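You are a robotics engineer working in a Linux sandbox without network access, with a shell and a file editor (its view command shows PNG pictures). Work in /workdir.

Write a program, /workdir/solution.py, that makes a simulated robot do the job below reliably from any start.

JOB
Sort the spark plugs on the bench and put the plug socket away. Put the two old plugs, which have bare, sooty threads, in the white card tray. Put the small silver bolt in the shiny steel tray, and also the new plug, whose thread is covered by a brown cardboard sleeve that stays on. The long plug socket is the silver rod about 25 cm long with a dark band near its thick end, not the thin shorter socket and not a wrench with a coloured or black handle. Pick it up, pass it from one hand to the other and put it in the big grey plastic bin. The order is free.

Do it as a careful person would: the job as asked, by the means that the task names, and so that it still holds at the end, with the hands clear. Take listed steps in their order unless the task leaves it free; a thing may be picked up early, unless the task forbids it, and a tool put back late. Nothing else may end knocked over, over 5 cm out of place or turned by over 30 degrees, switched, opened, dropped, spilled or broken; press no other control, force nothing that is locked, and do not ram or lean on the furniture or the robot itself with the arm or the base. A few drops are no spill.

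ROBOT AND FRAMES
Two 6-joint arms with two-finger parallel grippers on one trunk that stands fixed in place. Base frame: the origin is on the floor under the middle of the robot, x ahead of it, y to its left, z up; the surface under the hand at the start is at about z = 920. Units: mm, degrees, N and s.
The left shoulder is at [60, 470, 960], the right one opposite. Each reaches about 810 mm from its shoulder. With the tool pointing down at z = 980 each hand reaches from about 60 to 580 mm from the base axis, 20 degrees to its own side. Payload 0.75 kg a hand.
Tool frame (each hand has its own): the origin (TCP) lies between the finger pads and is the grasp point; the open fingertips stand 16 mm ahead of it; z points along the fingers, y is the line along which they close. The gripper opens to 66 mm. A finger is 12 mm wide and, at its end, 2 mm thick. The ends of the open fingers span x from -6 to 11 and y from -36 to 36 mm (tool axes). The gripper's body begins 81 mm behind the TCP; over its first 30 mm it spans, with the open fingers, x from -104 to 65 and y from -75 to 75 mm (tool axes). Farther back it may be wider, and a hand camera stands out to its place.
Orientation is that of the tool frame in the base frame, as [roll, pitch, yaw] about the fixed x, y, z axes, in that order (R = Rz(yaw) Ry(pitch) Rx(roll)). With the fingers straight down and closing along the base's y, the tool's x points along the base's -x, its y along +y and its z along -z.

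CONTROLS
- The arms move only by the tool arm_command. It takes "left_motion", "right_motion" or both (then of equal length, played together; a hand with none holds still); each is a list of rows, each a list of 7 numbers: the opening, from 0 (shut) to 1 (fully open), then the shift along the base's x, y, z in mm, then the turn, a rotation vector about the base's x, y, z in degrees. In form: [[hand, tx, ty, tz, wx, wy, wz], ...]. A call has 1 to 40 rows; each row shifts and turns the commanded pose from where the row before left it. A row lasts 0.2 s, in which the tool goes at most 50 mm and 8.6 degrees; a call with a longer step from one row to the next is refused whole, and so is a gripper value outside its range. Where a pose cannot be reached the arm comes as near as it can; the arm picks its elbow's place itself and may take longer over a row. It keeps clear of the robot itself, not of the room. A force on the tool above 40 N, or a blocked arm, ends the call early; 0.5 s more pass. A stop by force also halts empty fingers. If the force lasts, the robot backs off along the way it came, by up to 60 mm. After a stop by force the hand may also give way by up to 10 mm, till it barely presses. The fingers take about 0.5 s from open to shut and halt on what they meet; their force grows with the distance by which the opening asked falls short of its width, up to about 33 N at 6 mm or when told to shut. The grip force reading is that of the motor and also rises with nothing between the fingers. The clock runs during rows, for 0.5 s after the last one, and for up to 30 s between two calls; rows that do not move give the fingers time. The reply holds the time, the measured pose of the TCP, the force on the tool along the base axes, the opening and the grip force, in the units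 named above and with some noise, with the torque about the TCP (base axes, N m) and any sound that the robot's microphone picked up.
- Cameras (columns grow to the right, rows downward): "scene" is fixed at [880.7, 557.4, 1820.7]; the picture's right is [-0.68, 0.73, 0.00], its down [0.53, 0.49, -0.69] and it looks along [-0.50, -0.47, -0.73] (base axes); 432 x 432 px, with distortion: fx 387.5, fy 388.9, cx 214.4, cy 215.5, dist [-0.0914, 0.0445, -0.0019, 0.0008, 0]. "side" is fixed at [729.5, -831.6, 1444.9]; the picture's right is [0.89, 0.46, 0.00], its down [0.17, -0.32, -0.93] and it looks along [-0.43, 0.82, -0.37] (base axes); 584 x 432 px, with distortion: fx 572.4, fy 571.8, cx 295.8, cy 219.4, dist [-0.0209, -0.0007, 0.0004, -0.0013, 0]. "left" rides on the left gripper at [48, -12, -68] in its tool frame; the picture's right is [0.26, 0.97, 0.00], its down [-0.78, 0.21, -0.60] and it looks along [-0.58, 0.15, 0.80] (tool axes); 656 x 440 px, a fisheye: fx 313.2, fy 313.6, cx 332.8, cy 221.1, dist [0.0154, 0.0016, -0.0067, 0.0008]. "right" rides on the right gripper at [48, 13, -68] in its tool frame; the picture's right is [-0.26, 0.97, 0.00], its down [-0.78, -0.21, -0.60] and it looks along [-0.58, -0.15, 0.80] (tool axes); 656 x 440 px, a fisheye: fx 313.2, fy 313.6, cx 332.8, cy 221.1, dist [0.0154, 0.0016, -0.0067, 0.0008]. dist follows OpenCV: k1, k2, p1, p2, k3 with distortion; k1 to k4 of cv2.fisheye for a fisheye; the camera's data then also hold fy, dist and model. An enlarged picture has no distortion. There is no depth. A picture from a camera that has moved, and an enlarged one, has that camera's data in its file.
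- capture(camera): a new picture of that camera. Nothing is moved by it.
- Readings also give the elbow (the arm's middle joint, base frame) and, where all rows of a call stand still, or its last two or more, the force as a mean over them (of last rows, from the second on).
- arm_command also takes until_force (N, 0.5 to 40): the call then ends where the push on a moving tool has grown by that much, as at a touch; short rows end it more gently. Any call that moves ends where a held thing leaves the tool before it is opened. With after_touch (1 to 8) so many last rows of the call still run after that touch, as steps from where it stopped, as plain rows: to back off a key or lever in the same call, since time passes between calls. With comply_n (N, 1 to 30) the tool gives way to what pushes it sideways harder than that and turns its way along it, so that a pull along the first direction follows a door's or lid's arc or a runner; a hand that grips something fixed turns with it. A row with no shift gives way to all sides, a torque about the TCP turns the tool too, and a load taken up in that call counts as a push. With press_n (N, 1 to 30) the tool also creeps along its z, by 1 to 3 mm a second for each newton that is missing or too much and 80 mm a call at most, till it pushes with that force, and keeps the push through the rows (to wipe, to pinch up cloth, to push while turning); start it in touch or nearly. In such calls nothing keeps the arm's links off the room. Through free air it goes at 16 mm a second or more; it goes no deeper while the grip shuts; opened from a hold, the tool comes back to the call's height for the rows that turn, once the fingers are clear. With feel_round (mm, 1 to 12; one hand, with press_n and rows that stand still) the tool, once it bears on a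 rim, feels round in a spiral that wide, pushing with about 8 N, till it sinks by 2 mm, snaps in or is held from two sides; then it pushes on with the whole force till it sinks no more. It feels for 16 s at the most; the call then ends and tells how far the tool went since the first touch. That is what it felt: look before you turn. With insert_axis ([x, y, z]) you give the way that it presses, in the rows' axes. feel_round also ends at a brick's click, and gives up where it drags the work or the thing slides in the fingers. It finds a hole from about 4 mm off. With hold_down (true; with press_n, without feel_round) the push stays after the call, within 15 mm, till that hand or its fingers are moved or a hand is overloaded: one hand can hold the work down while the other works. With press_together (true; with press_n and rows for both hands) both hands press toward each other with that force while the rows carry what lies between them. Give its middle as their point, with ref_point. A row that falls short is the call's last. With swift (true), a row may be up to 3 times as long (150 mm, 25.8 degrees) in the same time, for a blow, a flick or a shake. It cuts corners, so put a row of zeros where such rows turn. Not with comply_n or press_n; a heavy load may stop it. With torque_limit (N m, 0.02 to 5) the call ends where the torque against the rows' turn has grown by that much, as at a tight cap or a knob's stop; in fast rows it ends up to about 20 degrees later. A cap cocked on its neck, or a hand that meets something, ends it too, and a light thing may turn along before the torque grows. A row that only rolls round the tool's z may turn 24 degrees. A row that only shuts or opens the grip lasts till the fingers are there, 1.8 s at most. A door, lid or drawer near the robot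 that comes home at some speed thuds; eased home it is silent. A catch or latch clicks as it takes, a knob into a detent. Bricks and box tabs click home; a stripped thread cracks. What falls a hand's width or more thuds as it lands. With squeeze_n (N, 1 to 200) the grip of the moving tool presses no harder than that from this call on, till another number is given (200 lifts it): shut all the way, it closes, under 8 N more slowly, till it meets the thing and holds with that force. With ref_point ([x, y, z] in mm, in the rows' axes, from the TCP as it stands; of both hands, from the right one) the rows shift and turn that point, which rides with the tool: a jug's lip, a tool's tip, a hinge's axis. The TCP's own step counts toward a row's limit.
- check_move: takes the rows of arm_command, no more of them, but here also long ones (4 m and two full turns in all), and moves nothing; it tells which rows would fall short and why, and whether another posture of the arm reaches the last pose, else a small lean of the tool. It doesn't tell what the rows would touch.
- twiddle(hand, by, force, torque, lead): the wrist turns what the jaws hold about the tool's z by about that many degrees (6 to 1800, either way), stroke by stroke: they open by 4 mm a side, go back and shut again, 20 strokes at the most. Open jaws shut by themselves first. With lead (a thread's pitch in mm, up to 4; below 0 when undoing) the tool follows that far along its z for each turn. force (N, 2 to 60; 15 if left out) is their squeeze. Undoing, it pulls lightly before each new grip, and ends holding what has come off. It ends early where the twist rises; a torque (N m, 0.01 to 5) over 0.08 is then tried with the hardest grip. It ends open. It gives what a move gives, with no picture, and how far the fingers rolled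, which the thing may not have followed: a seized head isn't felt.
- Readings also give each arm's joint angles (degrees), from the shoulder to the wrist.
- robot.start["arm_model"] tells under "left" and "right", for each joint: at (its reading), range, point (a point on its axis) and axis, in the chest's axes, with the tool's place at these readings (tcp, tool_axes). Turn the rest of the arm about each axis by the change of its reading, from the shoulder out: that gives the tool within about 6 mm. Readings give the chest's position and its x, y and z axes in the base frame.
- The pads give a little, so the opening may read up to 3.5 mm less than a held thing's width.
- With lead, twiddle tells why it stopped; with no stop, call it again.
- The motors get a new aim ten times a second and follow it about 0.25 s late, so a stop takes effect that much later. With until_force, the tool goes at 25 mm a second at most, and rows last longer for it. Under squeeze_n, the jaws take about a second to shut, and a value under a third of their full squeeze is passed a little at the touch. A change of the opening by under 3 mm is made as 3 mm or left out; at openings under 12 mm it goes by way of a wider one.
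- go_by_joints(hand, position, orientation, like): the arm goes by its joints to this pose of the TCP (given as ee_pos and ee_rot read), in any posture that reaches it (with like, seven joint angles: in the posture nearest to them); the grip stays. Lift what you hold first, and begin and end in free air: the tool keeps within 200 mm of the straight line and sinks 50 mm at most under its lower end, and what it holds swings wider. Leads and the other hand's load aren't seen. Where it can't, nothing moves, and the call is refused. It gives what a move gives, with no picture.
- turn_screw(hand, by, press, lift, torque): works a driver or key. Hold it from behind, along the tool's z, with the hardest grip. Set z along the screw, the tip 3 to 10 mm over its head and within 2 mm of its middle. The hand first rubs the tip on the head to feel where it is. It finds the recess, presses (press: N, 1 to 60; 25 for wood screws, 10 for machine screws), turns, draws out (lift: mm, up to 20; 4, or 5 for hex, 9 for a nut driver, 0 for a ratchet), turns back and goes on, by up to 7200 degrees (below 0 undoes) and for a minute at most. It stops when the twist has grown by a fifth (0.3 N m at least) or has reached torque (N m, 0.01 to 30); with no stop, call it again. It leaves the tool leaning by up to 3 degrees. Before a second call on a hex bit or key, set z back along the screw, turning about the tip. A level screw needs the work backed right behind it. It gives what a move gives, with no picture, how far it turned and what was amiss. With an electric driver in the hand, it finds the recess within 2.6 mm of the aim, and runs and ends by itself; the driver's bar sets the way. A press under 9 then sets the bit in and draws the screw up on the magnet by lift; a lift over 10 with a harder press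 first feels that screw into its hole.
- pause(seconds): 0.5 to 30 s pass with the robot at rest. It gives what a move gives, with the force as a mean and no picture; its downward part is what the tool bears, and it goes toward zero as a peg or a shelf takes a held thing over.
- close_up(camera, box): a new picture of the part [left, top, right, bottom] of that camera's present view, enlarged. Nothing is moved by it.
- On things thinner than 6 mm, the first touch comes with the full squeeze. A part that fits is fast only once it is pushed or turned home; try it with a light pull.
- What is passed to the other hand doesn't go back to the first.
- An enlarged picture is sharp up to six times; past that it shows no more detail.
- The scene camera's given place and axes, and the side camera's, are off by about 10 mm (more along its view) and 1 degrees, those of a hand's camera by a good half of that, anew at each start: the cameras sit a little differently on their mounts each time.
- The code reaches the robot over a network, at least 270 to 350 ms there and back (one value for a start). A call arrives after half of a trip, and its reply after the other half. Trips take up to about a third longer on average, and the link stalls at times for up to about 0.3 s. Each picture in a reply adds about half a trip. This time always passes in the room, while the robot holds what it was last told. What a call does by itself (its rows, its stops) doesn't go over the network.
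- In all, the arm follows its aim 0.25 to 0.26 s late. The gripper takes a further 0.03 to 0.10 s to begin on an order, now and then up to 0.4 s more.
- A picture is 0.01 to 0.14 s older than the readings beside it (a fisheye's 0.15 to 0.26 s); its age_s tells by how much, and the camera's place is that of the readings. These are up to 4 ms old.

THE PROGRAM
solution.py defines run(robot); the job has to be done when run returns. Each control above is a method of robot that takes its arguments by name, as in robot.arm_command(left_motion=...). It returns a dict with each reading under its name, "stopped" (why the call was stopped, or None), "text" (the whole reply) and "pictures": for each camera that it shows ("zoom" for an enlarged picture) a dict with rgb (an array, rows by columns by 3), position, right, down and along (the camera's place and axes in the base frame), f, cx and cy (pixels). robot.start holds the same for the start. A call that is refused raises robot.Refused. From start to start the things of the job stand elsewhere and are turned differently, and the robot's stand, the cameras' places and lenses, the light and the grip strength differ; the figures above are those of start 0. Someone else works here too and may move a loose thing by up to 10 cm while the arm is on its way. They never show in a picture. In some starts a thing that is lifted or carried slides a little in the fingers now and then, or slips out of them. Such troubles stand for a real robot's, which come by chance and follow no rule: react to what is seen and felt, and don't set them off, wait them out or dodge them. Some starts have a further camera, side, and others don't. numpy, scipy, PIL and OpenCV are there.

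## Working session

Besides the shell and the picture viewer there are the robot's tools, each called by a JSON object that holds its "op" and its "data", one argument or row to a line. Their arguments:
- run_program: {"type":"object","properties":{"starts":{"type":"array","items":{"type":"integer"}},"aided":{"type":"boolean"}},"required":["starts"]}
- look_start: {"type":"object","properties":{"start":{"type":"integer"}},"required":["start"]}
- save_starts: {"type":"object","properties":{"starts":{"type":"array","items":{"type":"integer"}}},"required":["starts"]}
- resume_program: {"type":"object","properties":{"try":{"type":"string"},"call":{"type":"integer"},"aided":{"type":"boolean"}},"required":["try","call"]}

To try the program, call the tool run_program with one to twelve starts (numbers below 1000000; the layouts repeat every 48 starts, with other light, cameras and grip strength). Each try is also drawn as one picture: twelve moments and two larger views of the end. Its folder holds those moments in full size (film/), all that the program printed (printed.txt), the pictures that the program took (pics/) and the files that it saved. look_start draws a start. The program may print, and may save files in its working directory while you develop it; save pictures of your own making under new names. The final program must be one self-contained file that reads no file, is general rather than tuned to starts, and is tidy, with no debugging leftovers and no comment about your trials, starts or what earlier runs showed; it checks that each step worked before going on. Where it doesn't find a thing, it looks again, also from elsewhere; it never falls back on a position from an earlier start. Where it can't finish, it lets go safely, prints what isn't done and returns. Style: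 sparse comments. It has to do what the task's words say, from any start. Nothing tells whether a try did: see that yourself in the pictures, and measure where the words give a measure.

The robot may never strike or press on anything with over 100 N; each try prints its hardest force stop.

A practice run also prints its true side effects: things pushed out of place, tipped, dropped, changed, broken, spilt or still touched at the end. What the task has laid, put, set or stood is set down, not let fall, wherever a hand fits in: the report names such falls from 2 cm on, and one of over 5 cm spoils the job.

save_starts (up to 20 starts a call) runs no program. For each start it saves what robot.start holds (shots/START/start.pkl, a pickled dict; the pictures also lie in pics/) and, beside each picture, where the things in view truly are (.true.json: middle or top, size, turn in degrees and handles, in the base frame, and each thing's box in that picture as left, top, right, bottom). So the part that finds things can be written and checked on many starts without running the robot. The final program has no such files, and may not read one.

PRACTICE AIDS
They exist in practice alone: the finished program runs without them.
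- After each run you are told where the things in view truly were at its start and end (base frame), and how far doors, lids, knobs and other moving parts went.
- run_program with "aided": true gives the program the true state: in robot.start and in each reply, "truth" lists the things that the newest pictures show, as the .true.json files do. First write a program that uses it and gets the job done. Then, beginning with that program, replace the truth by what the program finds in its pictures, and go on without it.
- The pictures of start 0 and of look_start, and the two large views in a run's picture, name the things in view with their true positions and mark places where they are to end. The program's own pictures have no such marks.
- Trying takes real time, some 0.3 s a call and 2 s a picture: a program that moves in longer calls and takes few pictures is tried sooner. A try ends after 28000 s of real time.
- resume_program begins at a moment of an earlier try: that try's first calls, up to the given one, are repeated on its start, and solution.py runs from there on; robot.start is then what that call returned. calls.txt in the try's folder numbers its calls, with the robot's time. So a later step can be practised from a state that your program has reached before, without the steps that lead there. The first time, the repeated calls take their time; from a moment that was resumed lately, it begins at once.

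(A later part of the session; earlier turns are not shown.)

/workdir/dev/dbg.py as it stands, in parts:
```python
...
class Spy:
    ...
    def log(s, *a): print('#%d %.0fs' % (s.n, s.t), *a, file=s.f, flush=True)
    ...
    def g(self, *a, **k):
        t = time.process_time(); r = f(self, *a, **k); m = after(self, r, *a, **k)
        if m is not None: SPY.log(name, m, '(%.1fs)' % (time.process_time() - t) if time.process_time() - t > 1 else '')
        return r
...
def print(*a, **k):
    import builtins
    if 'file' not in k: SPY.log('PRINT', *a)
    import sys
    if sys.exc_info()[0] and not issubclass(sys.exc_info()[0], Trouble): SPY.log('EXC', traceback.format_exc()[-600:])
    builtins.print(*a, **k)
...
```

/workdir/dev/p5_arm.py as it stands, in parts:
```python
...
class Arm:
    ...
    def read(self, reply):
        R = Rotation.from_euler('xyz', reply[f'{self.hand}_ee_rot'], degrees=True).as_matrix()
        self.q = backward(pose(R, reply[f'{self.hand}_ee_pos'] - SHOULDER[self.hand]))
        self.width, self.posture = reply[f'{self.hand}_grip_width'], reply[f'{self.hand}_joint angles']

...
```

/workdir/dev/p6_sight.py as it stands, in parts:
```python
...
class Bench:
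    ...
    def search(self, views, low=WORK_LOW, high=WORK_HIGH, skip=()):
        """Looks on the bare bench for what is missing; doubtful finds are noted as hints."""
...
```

{"op": "run_program", "data": {
  "starts": [61,62,63,64,65,67],
  "aided": true
}}

```text
start 61: the program ran to its end; ended at 329 s after 170 calls; force stops 0; side effects: none; picture: runs/030_start61/film.png
truly, at the start (base frame, mm): old number 1 spark plug middle [365.0, 51.0, 927.0], turned -90.0 degrees; white card tray middle [557.0, 57.0, 935.0], turned -57.0 degrees; old number 2 spark plug middle [385.0, -19.0, 927.0], turned -90.0 degrees; coil bolt middle [415.0, 134.0, 925.0], turned -90.0 degrees; steel parts tray middle [527.0, 264.0, 932.0], turned 80.0 degrees; new spark plug middle [365.0, 202.0, 927.0], turned -87.0 degrees; long spark plug socket middle [429.0, 375.0, 929.0], turned 0.0 degrees; parts bin middle [403.0, -236.0, 982.0], turned 147.0 degrees; cardboard plug sleeve middle [397.0, 201.0, 929.0], turned -87.0 degrees; end flap middle [621.0, -458.0, 947.0], turned to 100.0 degrees (shut 0.0, open 170.0); number 2 plug box middle [610.0, -520.0, 932.0], turned 80.0 degrees; cardboard plug sleeve middle [573.0, -280.0, 927.0], turned -80.0 degrees; cardboard plug sleeve middle [614.0, -354.0, 927.0], turned -150.0 degrees; end flap middle [669.0, -453.0, 953.0], turned to 130.0 degrees (shut 0.0, open 170.0)
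truly, at the end (base frame, mm): old number 1 spark plug middle [545.0, 48.0, 931.0], turned -154.0 degrees; white card tray middle [554.0, 57.0, 935.0], turned -56.0 degrees; old number 2 spark plug middle [567.0, 67.0, 931.0], turned -142.0 degrees; coil bolt middle [533.0, 266.0, 929.0], turned -100.0 degrees; steel parts tray middle [523.0, 262.0, 932.0], turned 80.0 degrees; new spark plug middle [506.0, 260.0, 931.0], turned 177.0 degrees; long spark plug socket middle [408.0, -228.0, 968.0], turned 178.0 degrees; parts bin middle [403.0, -237.0, 982.0], turned 147.0 degrees; cardboard plug sleeve middle [502.0, 229.0, 933.0], turned 177.0 degrees; end flap middle [621.0, -458.0, 947.0], turned to 100.0 degrees (shut 0.0, open 170.0); number 2 plug box middle [610.0, -520.0, 932.0], turned 80.0 degrees
truly, parts that move: end flap turns from 0 (shut) to 170 (open) degrees: 100 at the start, 100 to 100 on the way, 100 at the end; end flap turns from 0 (shut) to 170 (open) degrees: 130 at the start, 130 to 130 on the way, 130 at the end; end flap turns from 0 (shut) to 170 (open) degrees: 100 at the start, 100 to 100 on the way, 100 at the end; end flap turns from 0 (shut) to 170 (open) degrees: 0 at the start, 0 to 0 on the way, 0 at the end
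Done: the plugs and the bolt are in their trays, and the plug socket is in the bin.

start 62: the program ran to its end; ended at 370 s after 191 calls; force stops 0; side effects: none; picture: runs/030_start62/film.png
truly, at the start (base frame, mm): old number 1 spark plug middle [365.0, 151.0, 927.0], turned -90.0 degrees; white card tray middle [501.0, 204.0, 935.0], turned -100.0 degrees; old number 2 spark plug middle [385.0, 81.0, 927.0], turned -90.0 degrees; coil bolt middle [415.0, 234.0, 925.0], turned -90.0 degrees; steel parts tray middle [554.0, 373.0, 932.0], turned -90.0 degrees; new spark plug middle [365.0, 302.0, 927.0], turned -87.0 degrees; long spark plug socket middle [429.0, 475.0, 929.0], turned 0.0 degrees; parts bin middle [398.0, -130.0, 982.0], turned 154.0 degrees; cardboard plug sleeve middle [397.0, 301.0, 929.0], turned -87.0 degrees; number 2 plug box middle [610.0, -420.0, 932.0], turned 80.0 degrees; end flap middle [621.0, -358.0, 947.0], turned to 100.0 degrees (shut 0.0, open 170.0); end flap middle [669.0, -353.0, 953.0], turned to 130.0 degrees (shut 0.0, open 170.0); cardboard plug sleeve middle [614.0, -254.0, 927.0], turned -150.0 degrees; blue rag middle [645.0, -635.0, 926.0], its own corners [[573.0, -777.0, 923.0], [578.0, -776.0, 929.0], [580.0, -495.0, 929.0], [576.0, -496.0, 923.0]], 53% lying open
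truly, at the end (base frame, mm): old number 1 spark plug middle [494.0, 205.0, 931.0], turned -8.0 degrees; white card tray middle [502.0, 205.0, 935.0], turned -98.0 degrees; old number 2 spark plug middle [521.0, 200.0, 931.0], turned -5.0 degrees; coil bolt middle [564.0, 375.0, 929.0], turned 19.0 degrees; steel parts tray middle [554.0, 373.0, 932.0], turned -90.0 degrees; new spark plug middle [536.0, 375.0, 931.0], turned 2.0 degrees; long spark plug socket middle [422.0, -119.0, 968.0], turned 157.0 degrees; parts bin middle [398.0, -130.0, 982.0], turned 154.0 degrees; cardboard plug sleeve middle [535.0, 407.0, 933.0], turned 2.0 degrees
truly, parts that move: end flap turns from 0 (shut) to 170 (open) degrees: 100 at the start, 100 to 100 on the way, 100 at the end; end flap turns from 0 (shut) to 170 (open) degrees: 130 at the start, 130 to 130 on the way, 130 at the end; end flap turns from 0 (shut) to 170 (open) degrees: 100 at the start, 100 to 100 on the way, 100 at the end; end flap turns from 0 (shut) to 170 (open) degrees: 0 at the start, 0 to 0 on the way, 0 at the end
Setback: the left arm was stopped (stopped in row 9 (left hand): the held thing left the tool; the commanded pose is now the measured one).
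The plug socket was set down in the bin, but doesn't show clearly there.
Done: the plugs and the bolt are in their trays, and the plug socket is in the bin.

start 63: the program ran to its end; ended at 320 s after 162 calls; force stops 0; side effects: none; picture: runs/030_start63/film.png
truly, at the start (base frame, mm): old number 1 spark plug middle [365.0, 101.0, 927.0], turned -90.0 degrees; white card tray middle [504.0, 70.0, 935.0], turned -94.0 degrees; old number 2 spark plug middle [385.0, 31.0, 927.0], turned -90.0 degrees; coil bolt middle [415.0, 184.0, 925.0], turned -90.0 degrees; steel parts tray middle [513.0, 304.0, 932.0], turned 92.0 degrees; new spark plug middle [365.0, 252.0, 927.0], turned -87.0 degrees; long spark plug socket middle [429.0, 425.0, 929.0], turned 0.0 degrees; parts bin middle [384.0, -215.0, 982.0], turned 34.0 degrees; cardboard plug sleeve middle [397.0, 251.0, 929.0], turned -87.0 degrees; number 2 plug box middle [610.0, -470.0, 932.0], turned 80.0 degrees; end flap middle [621.0, -408.0, 947.0], turned to 100.0 degrees (shut 0.0, open 170.0); cardboard plug sleeve middle [614.0, -304.0, 927.0], turned -150.0 degrees; end flap middle [669.0, -403.0, 953.0], turned to 130.0 degrees (shut 0.0, open 170.0); cardboard plug sleeve middle [573.0, -230.0, 927.0], turned -80.0 degrees
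truly, at the end (base frame, mm): old number 1 spark plug middle [494.0, 72.0, 931.0], turned 176.0 degrees; white card tray middle [504.0, 69.0, 935.0], turned -94.0 degrees; old number 2 spark plug middle [524.0, 73.0, 931.0], turned 179.0 degrees; coil bolt middle [498.0, 303.0, 929.0], turned 171.0 degrees; steel parts tray middle [512.0, 305.0, 932.0], turned 92.0 degrees; new spark plug middle [527.0, 306.0, 931.0], turned 7.0 degrees; long spark plug socket middle [392.0, -232.0, 968.0], turned 34.0 degrees; parts bin middle [384.0, -215.0, 982.0], turned 34.0 degrees; cardboard plug sleeve middle [526.0, 337.0, 933.0], turned 7.0 degrees; number 2 plug box middle [610.0, -470.0, 932.0], turned 80.0 degrees
truly, parts that move: end flap turns from 0 (shut) to 170 (open) degrees: 100 at the start, 100 to 100 on the way, 100 at the end; end flap turns from 0 (shut) to 170 (open) degrees: 130 at the start, 130 to 130 on the way, 130 at the end
Done: the plugs and the bolt are in their trays, and the plug socket is in the bin.

start 64: the program ran to its end; ended at 353 s after 184 calls; force stops 0; side effects: none; picture: runs/030_start64/film.png
truly, at the start (base frame, mm): old number 1 spark plug middle [315.0, 101.0, 927.0], turned -90.0 degrees; white card tray middle [481.0, 158.0, 935.0], turned -7.0 degrees; old number 2 spark plug middle [335.0, 31.0, 927.0], turned -90.0 degrees; coil bolt middle [365.0, 184.0, 925.0], turned -90.0 degrees; steel parts tray middle [474.0, 401.0, 932.0], turned -85.0 degrees; new spark plug middle [315.0, 252.0, 927.0], turned -87.0 degrees; long spark plug socket middle [379.0, 425.0, 929.0], turned 0.0 degrees; parts bin middle [346.0, -191.0, 982.0], turned 66.0 degrees; cardboard plug sleeve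 middle [347.0, 251.0, 929.0], turned -87.0 degrees; number 2 plug box middle [560.0, -470.0, 932.0], turned 80.0 degrees; end flap middle [571.0, -408.0, 947.0], turned to 100.0 degrees (shut 0.0, open 170.0); end flap middle [619.0, -403.0, 953.0], turned to 130.0 degrees (shut 0.0, open 170.0); cardboard plug sleeve middle [564.0, -304.0, 927.0], turned -150.0 degrees; cardboard plug sleeve middle [523.0, -230.0, 927.0], turned -80.0 degrees; number 1 plug box middle [640.0, -460.0, 932.0], turned 110.0 degrees; blue rag middle [595.0, -685.0, 926.0], its own corners [[523.0, -827.0, 923.0], [528.0, -826.0, 929.0], [530.0, -545.0, 929.0], [526.0, -546.0, 923.0]], 53% lying open
truly, at the end (base frame, mm): old number 1 spark plug middle [476.0, 149.0, 931.0], turned -93.0 degrees; white card tray middle [481.0, 162.0, 935.0], turned -7.0 degrees; old number 2 spark plug middle [484.0, 178.0, 931.0], turned 86.0 degrees; coil bolt middle [461.0, 400.0, 929.0], turned 86.0 degrees; steel parts tray middle [474.0, 401.0, 932.0], turned -85.0 degrees; new spark plug middle [489.0, 404.0, 931.0], turned 9.0 degrees; long spark plug socket middle [359.0, -200.0, 968.0], turned 155.0 degrees; parts bin middle [346.0, -191.0, 982.0], turned 66.0 degrees; cardboard plug sleeve middle [486.0, 436.0, 933.0], turned 9.0 degrees; number 2 plug box middle [560.0, -470.0, 932.0], turned 80.0 degrees; end flap middle [571.0, -408.0, 947.0], turned to 100.0 degrees (shut 0.0, open 170.0)
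truly, parts that move: end flap turns from 0 (shut) to 170 (open) degrees: 100 at the start, 100 to 100 on the way, 100 at the end; end flap turns from 0 (shut) to 170 (open) degrees: 130 at the start, 130 to 130 on the way, 130 at the end; end flap turns from 0 (shut) to 170 (open) degrees: 100 at the start, 100 to 100 on the way, 100 at the end; end flap turns from 0 (shut) to 170 (open) degrees: 0 at the start, 0 to 0 on the way, 0 at the end
Done: the plugs and the bolt are in their trays, and the plug socket is in the bin.

start 65: the program ran to its end; ended at 331 s after 166 calls; force stops 0; side effects: none; picture: runs/030_start65/film.png
truly, at the start (base frame, mm): old number 1 spark plug middle [415.0, 51.0, 927.0], turned -90.0 degrees; white card tray middle [573.0, 16.0, 935.0], turned -129.0 degrees; old number 2 spark plug middle [435.0, -19.0, 927.0], turned -90.0 degrees; coil bolt middle [465.0, 134.0, 925.0], turned -90.0 degrees; steel parts tray middle [590.0, 270.0, 932.0], turned -90.0 degrees; new spark plug middle [415.0, 202.0, 927.0], turned -87.0 degrees; long spark plug socket middle [479.0, 375.0, 929.0], turned 0.0 degrees; parts bin middle [424.0, -222.0, 982.0], turned 170.0 degrees; cardboard plug sleeve middle [447.0, 201.0, 929.0], turned -87.0 degrees; end flap middle [671.0, -458.0, 947.0], turned to 100.0 degrees (shut 0.0, open 170.0); number 2 plug box middle [660.0, -520.0, 932.0], turned 80.0 degrees; cardboard plug sleeve middle [623.0, -280.0, 927.0], turned -80.0 degrees; cardboard plug sleeve middle [664.0, -354.0, 927.0], turned -150.0 degrees
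truly, at the end (base frame, mm): old number 1 spark plug middle [575.0, -1.0, 931.0], turned -34.0 degrees; white card tray middle [570.0, 17.0, 935.0], turned -129.0 degrees; old number 2 spark plug middle [560.0, 22.0, 931.0], turned -35.0 degrees; coil bolt middle [574.0, 267.0, 929.0], turned -167.0 degrees; steel parts tray middle [590.0, 270.0, 932.0], turned -90.0 degrees; new spark plug middle [607.0, 259.0, 931.0], turned -173.0 degrees; long spark plug socket middle [427.0, -209.0, 967.0], turned 167.0 degrees; parts bin middle [424.0, -222.0, 982.0], turned 170.0 degrees
truly, parts that move: end flap turns from 0 (shut) to 170 (open) degrees: 100 at the start, 100 to 100 on the way, 100 at the end; end flap turns from 0 (shut) to 170 (open) degrees: 100 at the start, 100 to 100 on the way, 100 at the end; end flap turns from 0 (shut) to 170 (open) degrees: 130 at the start, 130 to 130 on the way, 130 at the end
Done: the plugs and the bolt are in their trays, and the plug socket is in the bin.

start 67: the program ran to its end; ended at 358 s after 193 calls; force stops 0; side effects: none; picture: runs/030_start67/film.png
truly, at the start (base frame, mm): old number 1 spark plug middle [365.0, 1.0, 927.0], turned -90.0 degrees; white card tray middle [551.0, -18.0, 935.0], turned -41.0 degrees; old number 2 spark plug middle [385.0, -69.0, 927.0], turned -90.0 degrees; coil bolt middle [415.0, 84.0, 925.0], turned -90.0 degrees; steel parts tray middle [530.0, 269.0, 932.0], turned -90.0 degrees; new spark plug middle [365.0, 152.0, 927.0], turned -87.0 degrees; long spark plug socket middle [429.0, 325.0, 929.0], turned 0.0 degrees; parts bin middle [410.0, -341.0, 982.0], turned 105.0 degrees; cardboard plug sleeve middle [573.0, -330.0,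 927.0], turned -80.0 degrees; end flap middle [621.0, -508.0, 947.0], turned to 100.0 degrees (shut 0.0, open 170.0); cardboard plug sleeve middle [614.0, -404.0, 927.0], turned -150.0 degrees; number 2 plug box middle [610.0, -570.0, 932.0], turned 80.0 degrees; cardboard plug sleeve middle [397.0, 151.0, 929.0], turned -87.0 degrees; end flap middle [669.0, -503.0, 953.0], turned to 130.0 degrees (shut 0.0, open 170.0); funnel middle [660.0, 650.0, 982.0], turned -50.0 degrees
truly, at the end (base frame, mm): old number 1 spark plug middle [531.0, -31.0, 931.0], turned -127.0 degrees; white card tray middle [551.0, -18.0, 935.0], turned -41.0 degrees; old number 2 spark plug middle [554.0, -2.0, 931.0], turned -117.0 degrees; coil bolt middle [540.0, 270.0, 929.0], turned 8.0 degrees; steel parts tray middle [522.0, 269.0, 932.0], turned -90.0 degrees; new spark plug middle [509.0, 267.0, 931.0], turned 7.0 degrees; long spark plug socket middle [422.0, -338.0, 968.0], turned 143.0 degrees; parts bin middle [410.0, -341.0, 982.0], turned 105.0 degrees; cardboard plug sleeve middle [508.0, 299.0, 933.0], turned 7.0 degrees; cardboard plug sleeve middle [573.0, -330.0, 927.0], turned -80.0 degrees
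truly, parts that move: end flap turns from 0 (shut) to 170 (open) degrees: 100 at the start, 100 to 100 on the way, 100 at the end; end flap turns from 0 (shut) to 170 (open) degrees: 130 at the start, 130 to 130 on the way, 130 at the end; end flap turns from 0 (shut) to 170 (open) degrees: 100 at the start, 100 to 100 on the way, 100 at the end; blue ratchet reverse lever turns from -25 (shut) to 25 (open) degrees: 25 at the start, 25 to 25 on the way, 25 at the end
Setback: the left arm was stopped (stopped in row 3 (left hand): the held thing left the tool; the commanded pose is now the measured one).
Done: the plugs and the bolt are in their trays, and the plug socket is in the bin.
```

```bash
cd /workdir/runs; for r in 62 67; do echo "== $r"; grep -v 'from_hand\|face_bin\|search bin' 030_start$r/log.txt | grep -B7 -A1 'PRINT Setback' | grep -v 'PRINT Setback: the [lr]' | sed 's/stopped in //; s/ (the readings.*one//; s/; the commanded.*one//; s/\. / /g; s/  */ /g'| cut -c1-160; done; tail -12 030_start62/log.txt | cut -c1-150; ls 030_start62/film | tail -3
```

```text
== 62
#84 157s locate old plug[365 151 -5.] err[ 0 -0.] 0.85 shown 0.97 moved 0 
#84 157s approach left old plug cost 0.4 [ 0 0 180 -0 0 14 -0 10 1 -1.] miss [-0.8 0.5 1.4] (1.4s)
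#87 162s touch_down 0.4 
#87 162s grip left 0 pad [365.2 150.7 920.4]
#89 166s check_hold left w 14.6 held err[ 0 0 -1.] slope 90/92 
#89 166s route heights [49 62 65 69 72 67 59] 
#90 170s !! ['row 9 (left hand): the held thing left the tool'] elbows 74.3 92.4
#91 172s grip left 22 pad [450.2 171 971.4]
== 67
#77 127s locate bolt[541 275 -96.] err[1 5.] 0.90 shown 1.00 in moved 3 
#80 141s locate old plug[370 3 -3.] err[5 2.] 0.85 shown 0.95 moved 3 
#83 144s locate old plug[375 3 -4.] err[10 2.] 0.83 shown 0.99 moved 5 
#84 147s approach left old plug cost 4.6 [ -1 -37 0 2 -7 -14 1 -12 -4 7.] miss [-0.8 -0.3 -1.7] (1.5s)
#87 151s touch_down 1.0 
#87 151s grip left 0 pad [372.6 1.4 924.3]
#89 155s !! ['row 3 (left hand): the held thing left the tool'] elbows 70.3 90.9
#90 157s grip left 22 pad [373 2.8 948.6]
#180 350s from_hand left fit 0.82 1.0mm 0.3deg held err[ 1. -2. -0.] slope 98/84 
#181 350s locate white tray[503. 207. -98.] err[1. 2.] 0.84 shown 0.68 moved 1 
#182 353s approach left white tray cost 1.3 [  -0.  -12. -185.   -3.    8.    0.] miss [ 0.9 -0.4 -1.5] (1.4s)
#182 353s check_hold left w 14.6 held err[ 1. -3. -0.] slope 98/84 
#184 356s grip left 26 pad [492.6 209.2 929.6]
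#185 358s   truth moved old number 1 spark plug [493.0, 207.0, 936.0] [494.0, 205.0, 931.0] -8.0 tilt 93 hands [492.4, 205.1, 944.8] [242.6, -469.7, 1
#187 361s grip left 66 pad [ 489.5  210.3 1020.8]
#189 364s from_hand left fit 0.83 0.2mm 0.1deg  
#190 364s locate white tray[501. 205. -98.] err[-1.  0.] 0.92 shown 0.82 moved 3 
#190 364s locate old plug[492. 207.  76.] err[-2.  2.] 0.81 shown 0.96 in moved 3 
#191 369s PRINT Done: the plugs and the bolt are in their trays, and the plug socket is in the bin.
#191 369s end cpu 73 wall 615
09_263s.png
10_311s.png
11_370s.png
```

View /workdir/runs/030_start62/film.png

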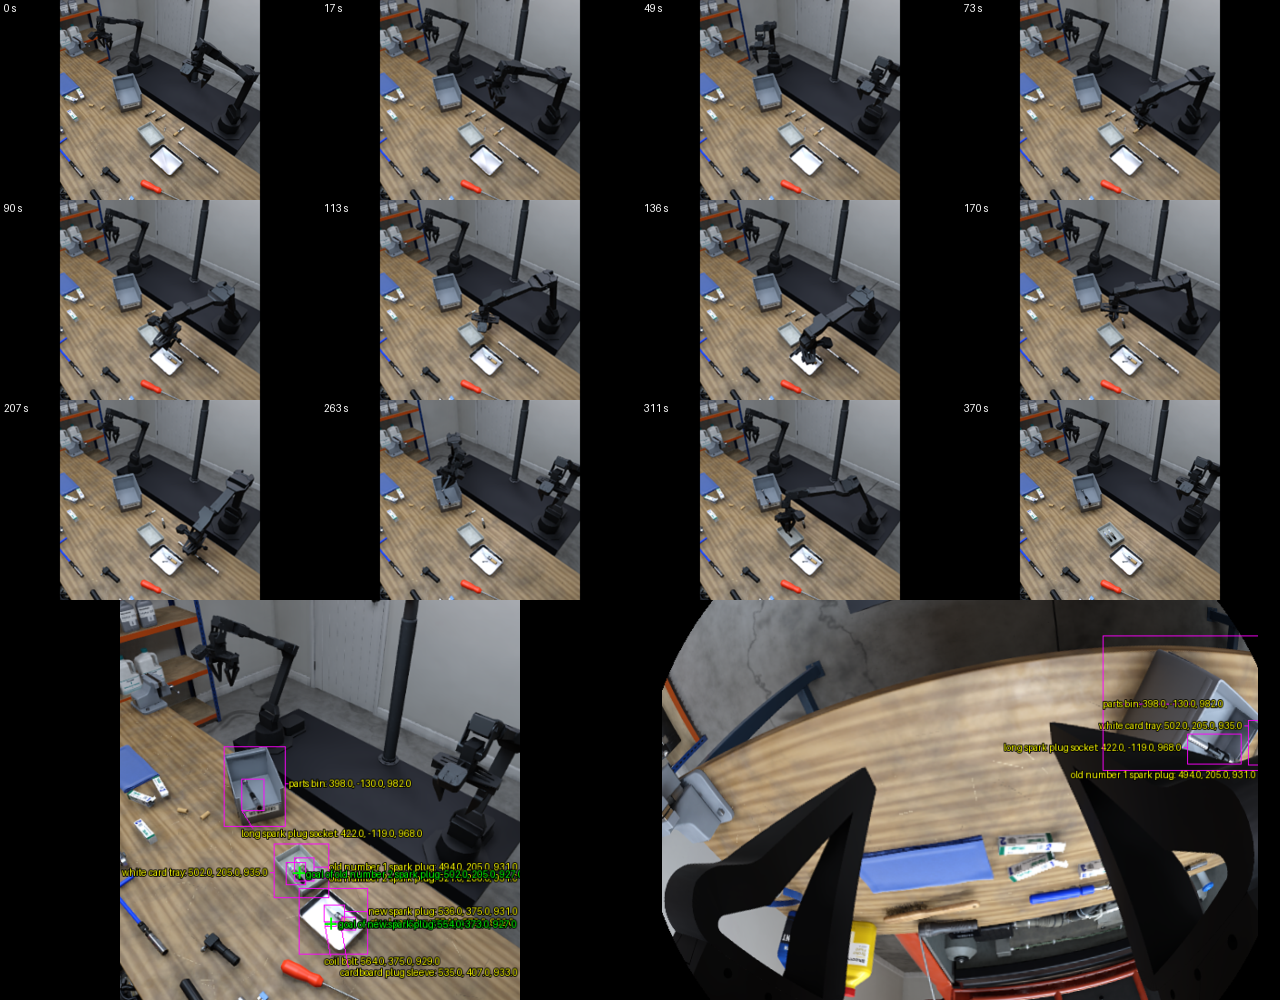

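```bash
cd /workdir/dev; cat > sl.py <<'EOF'
import glob,re,sys,numpy as np,collections
rows=[]
for f in sorted(sum([glob.glob('/workdir/runs/%s_start*/log.txt'%r) for r in sys.argv[1:]],[])):
    L=[l for l in open(f).read().split('\n')]
    idx=[i for i,l in enumerate(L) if re.search(r'approach \w+ (old plug|new plug|bolt|plug socket) cost',l)]
    for a,b in zip(idx,idx[1:]+[len(L)]):
        m=re.match(r'#(\d+) (\d+)s approach (\w+) (.*?) cost \S+ \[\s*(.*?)\]',L[a]);X=[float(x) for x in m.group(5).split()[:4]]
        seg=L[a:b];g=[l for l in seg if re.search(r'grip \w+ 0 ',l)]
        if not g or any('FORCED' in l for l in seg): continue
        t0=int(re.match(r'#\d+ (\d+)s',g[0]).group(1));w=[re.search(r' w (\S+)',l).group(1) for l in seg if 'check_hold' in l]
        lost=[int(re.match(r'#\d+ (\d+)s',l).group(1))-t0 for l in seg if 'PRINT Setback' in l and ('left the tool' in l or "isn't in" in l)]
        rows.append((f[14:25],m.group(4),X[0],X[1],X[3],w[0] if w else '-',lost[0] if lost else None))
for r in rows:
    if r[6] is not None: print(r)
for k in ('old plug','new plug','bolt','plug socket'):
    for name,sel in (('|p|<20',lambda r:abs(r[3])<20),('20-30',lambda r:20<=abs(r[3])<30),('>=30',lambda r:abs(r[3])>=30)):
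        R=[r for r in rows if r[1]==k and sel(r)];print(k,name,len(R),'lost',sum(r[6] is not None for r in R),end=' | ')
    print()
print([(r[2],r[3],r[4],r[5],r[6]) for r in rows if r[1]=='old plug' and abs(r[3])>=28])
EOF
python3 sl.py 019 020 022 023 026 027 030
```

```text
('019_start2/', 'old plug', -12.0, -49.0, 8.0, '8.8', 9)
('019_start22', 'old plug', -11.0, -45.0, 2.0, '10.0', 6)
('020_start22', 'old plug', -22.0, -44.0, 14.0, '-', 4)
('023_start21', 'old plug', -0.0, -17.0, -10.0, '14.4', 6)
('023_start21', 'old plug', -0.0, -31.0, -14.0, '-', 4)
('023_start9/', 'old plug', -3.0, -25.0, 4.0, '-', 3)
('026_start69', 'old plug', 1.0, -37.0, -15.0, '-', 1)
('027_start54', 'new plug', -1.0, -8.0, -1.0, '14.7', 8)
('027_start54', 'old plug', -1.0, -23.0, 1.0, '15.4', 5)
('027_start56', 'old plug', 6.0, -35.0, 10.0, '-', 3)
('030_start62', 'old plug', 0.0, 0.0, -0.0, '14.6', 8)
('030_start67', 'old plug', -1.0, -37.0, 2.0, '-', 4)
old plug |p|<20 25 lost 2 | old plug 20-30 18 lost 2 | old plug >=30 26 lost 7 | 
new plug |p|<20 27 lost 1 | new plug 20-30 4 lost 0 | new plug >=30 0 lost 0 | 
bolt |p|<20 23 lost 0 | bolt 20-30 4 lost 0 | bolt >=30 1 lost 0 | 
plug socket |p|<20 27 lost 0 | plug socket 20-30 1 lost 0 | plug socket >=30 1 lost 0 | 
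[(-20.0, -42.0, -20.0, '8.8', None), (-12.0, -49.0, 8.0, '8.8', 9), (-28.0, -41.0, 17.0, '8.8', None), (-11.0, -45.0, 2.0, '10.0', 6), (-8.0, -44.0, -20.0, '12.8', None), (-23.0, -30.0, 10.0, '8.8', None), (-22.0, -44.0, 14.0, '-', 4), (-29.0, -46.0, -13.0, '8.8', None), (-24.0, -53.0, -4.0, '8.8', None), (-28.0, -31.0, -21.0, '8.9', None), (-3.0, -46.0, 8.0, '14.5', None), (-4.0, -47.0, -3.0, '14.7', None), (4.0, -37.0, 14.0, '14.2', None), (-22.0, -37.0, -5.0, '9.1', None), (-0.0, -31.0, -14.0, '-', 4), (-4.0, -37.0, -19.0, '13.0', None), (1.0, -37.0, -15.0, '-', 1), (5.0, 28.0, 1.0, '14.4', None), (-1.0, -30.0, -4.0, '14.8', None), (-23.0, -29.0, -5.0, '-', None), (-4.0, -32.0, -7.0, '14.3', None), (-3.0, -34.0, -10.0, '14.4', None), (6.0, -35.0, 10.0, '-', 3), (7.0, -34.0, 6.0, '14.0', None), (-4.0, 33.0, 8.0, '14.5', None), (-3.0, -28.0, -4.0, '14.5', None), (2.0, -29.0, -6.0, '14.8', None), (1.0, -28.0, -7.0, '14.3', None), (-0.0, -45.0, -5.0, '14.4', None), (-1.0, -37.0, 2.0, '-', 4), (-2.0, -35.0, -10.0, '14.4', None)]
```

```bash
cd /workdir/dev; ls; wc -l p*.py; cat build.sh; ls /workdir/runs | tail -20
```

```text
a.txt
b.txt
base.py
bt.py
bt2.py
build.sh
ci.py
ci2.py
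ci3.py
collect1.py
collect2.py
collect3.py
common.py
dbg.py
drop.py
e.py
ed.py
exp_close.py
exp_droop.py
exp_fric.py
exp_fric2.py
exp_peek.py
fit1.py
fz.py
lg.sh
lib.py
m.png
m0.png
m1.png
mock.py
old13
old15
old19
old26
p1_geometry.py
p2_camera.py
p3_things.py
p4_plan.py
p5_arm.py
p6_sight.py
p7_job.py
reg.py
reg_004_start0.pkl
reg_004_start2.pkl
reg_004_start8.pkl
si.py
sl.py
t1.py
t10.py
t11.py
t12.py
t2.py
t20.py
t21.py
t22.py
t23.py
t3.py
t30.py
t31.py
t32.py
t4.py
t5.py
t6.py
t7.py
t8.py
t9.py
tcal.py
tp2.py
tp3.py
tplan.py
tr.py
vw.py
x1.py
  146 p1_geometry.py
  299 p2_camera.py
  286 p3_things.py
  361 p4_plan.py
  148 p5_arm.py
  182 p6_sight.py
  431 p7_job.py
 1853 total
#!/bin/bash
cd /workdir/dev; cat p[1-8]_*.py "$@" > ../solution.py; python3 -m py_compile ../solution.py && wc -l ../solution.py
023_start21
023_start9
024_start9
025_start9
026_start57
026_start69
027_start51
027_start52
027_start54
027_start55
027_start56
027_start59
028_start52
029_start52
030_start61
030_start62
030_start63
030_start64
030_start65
030_start67
```

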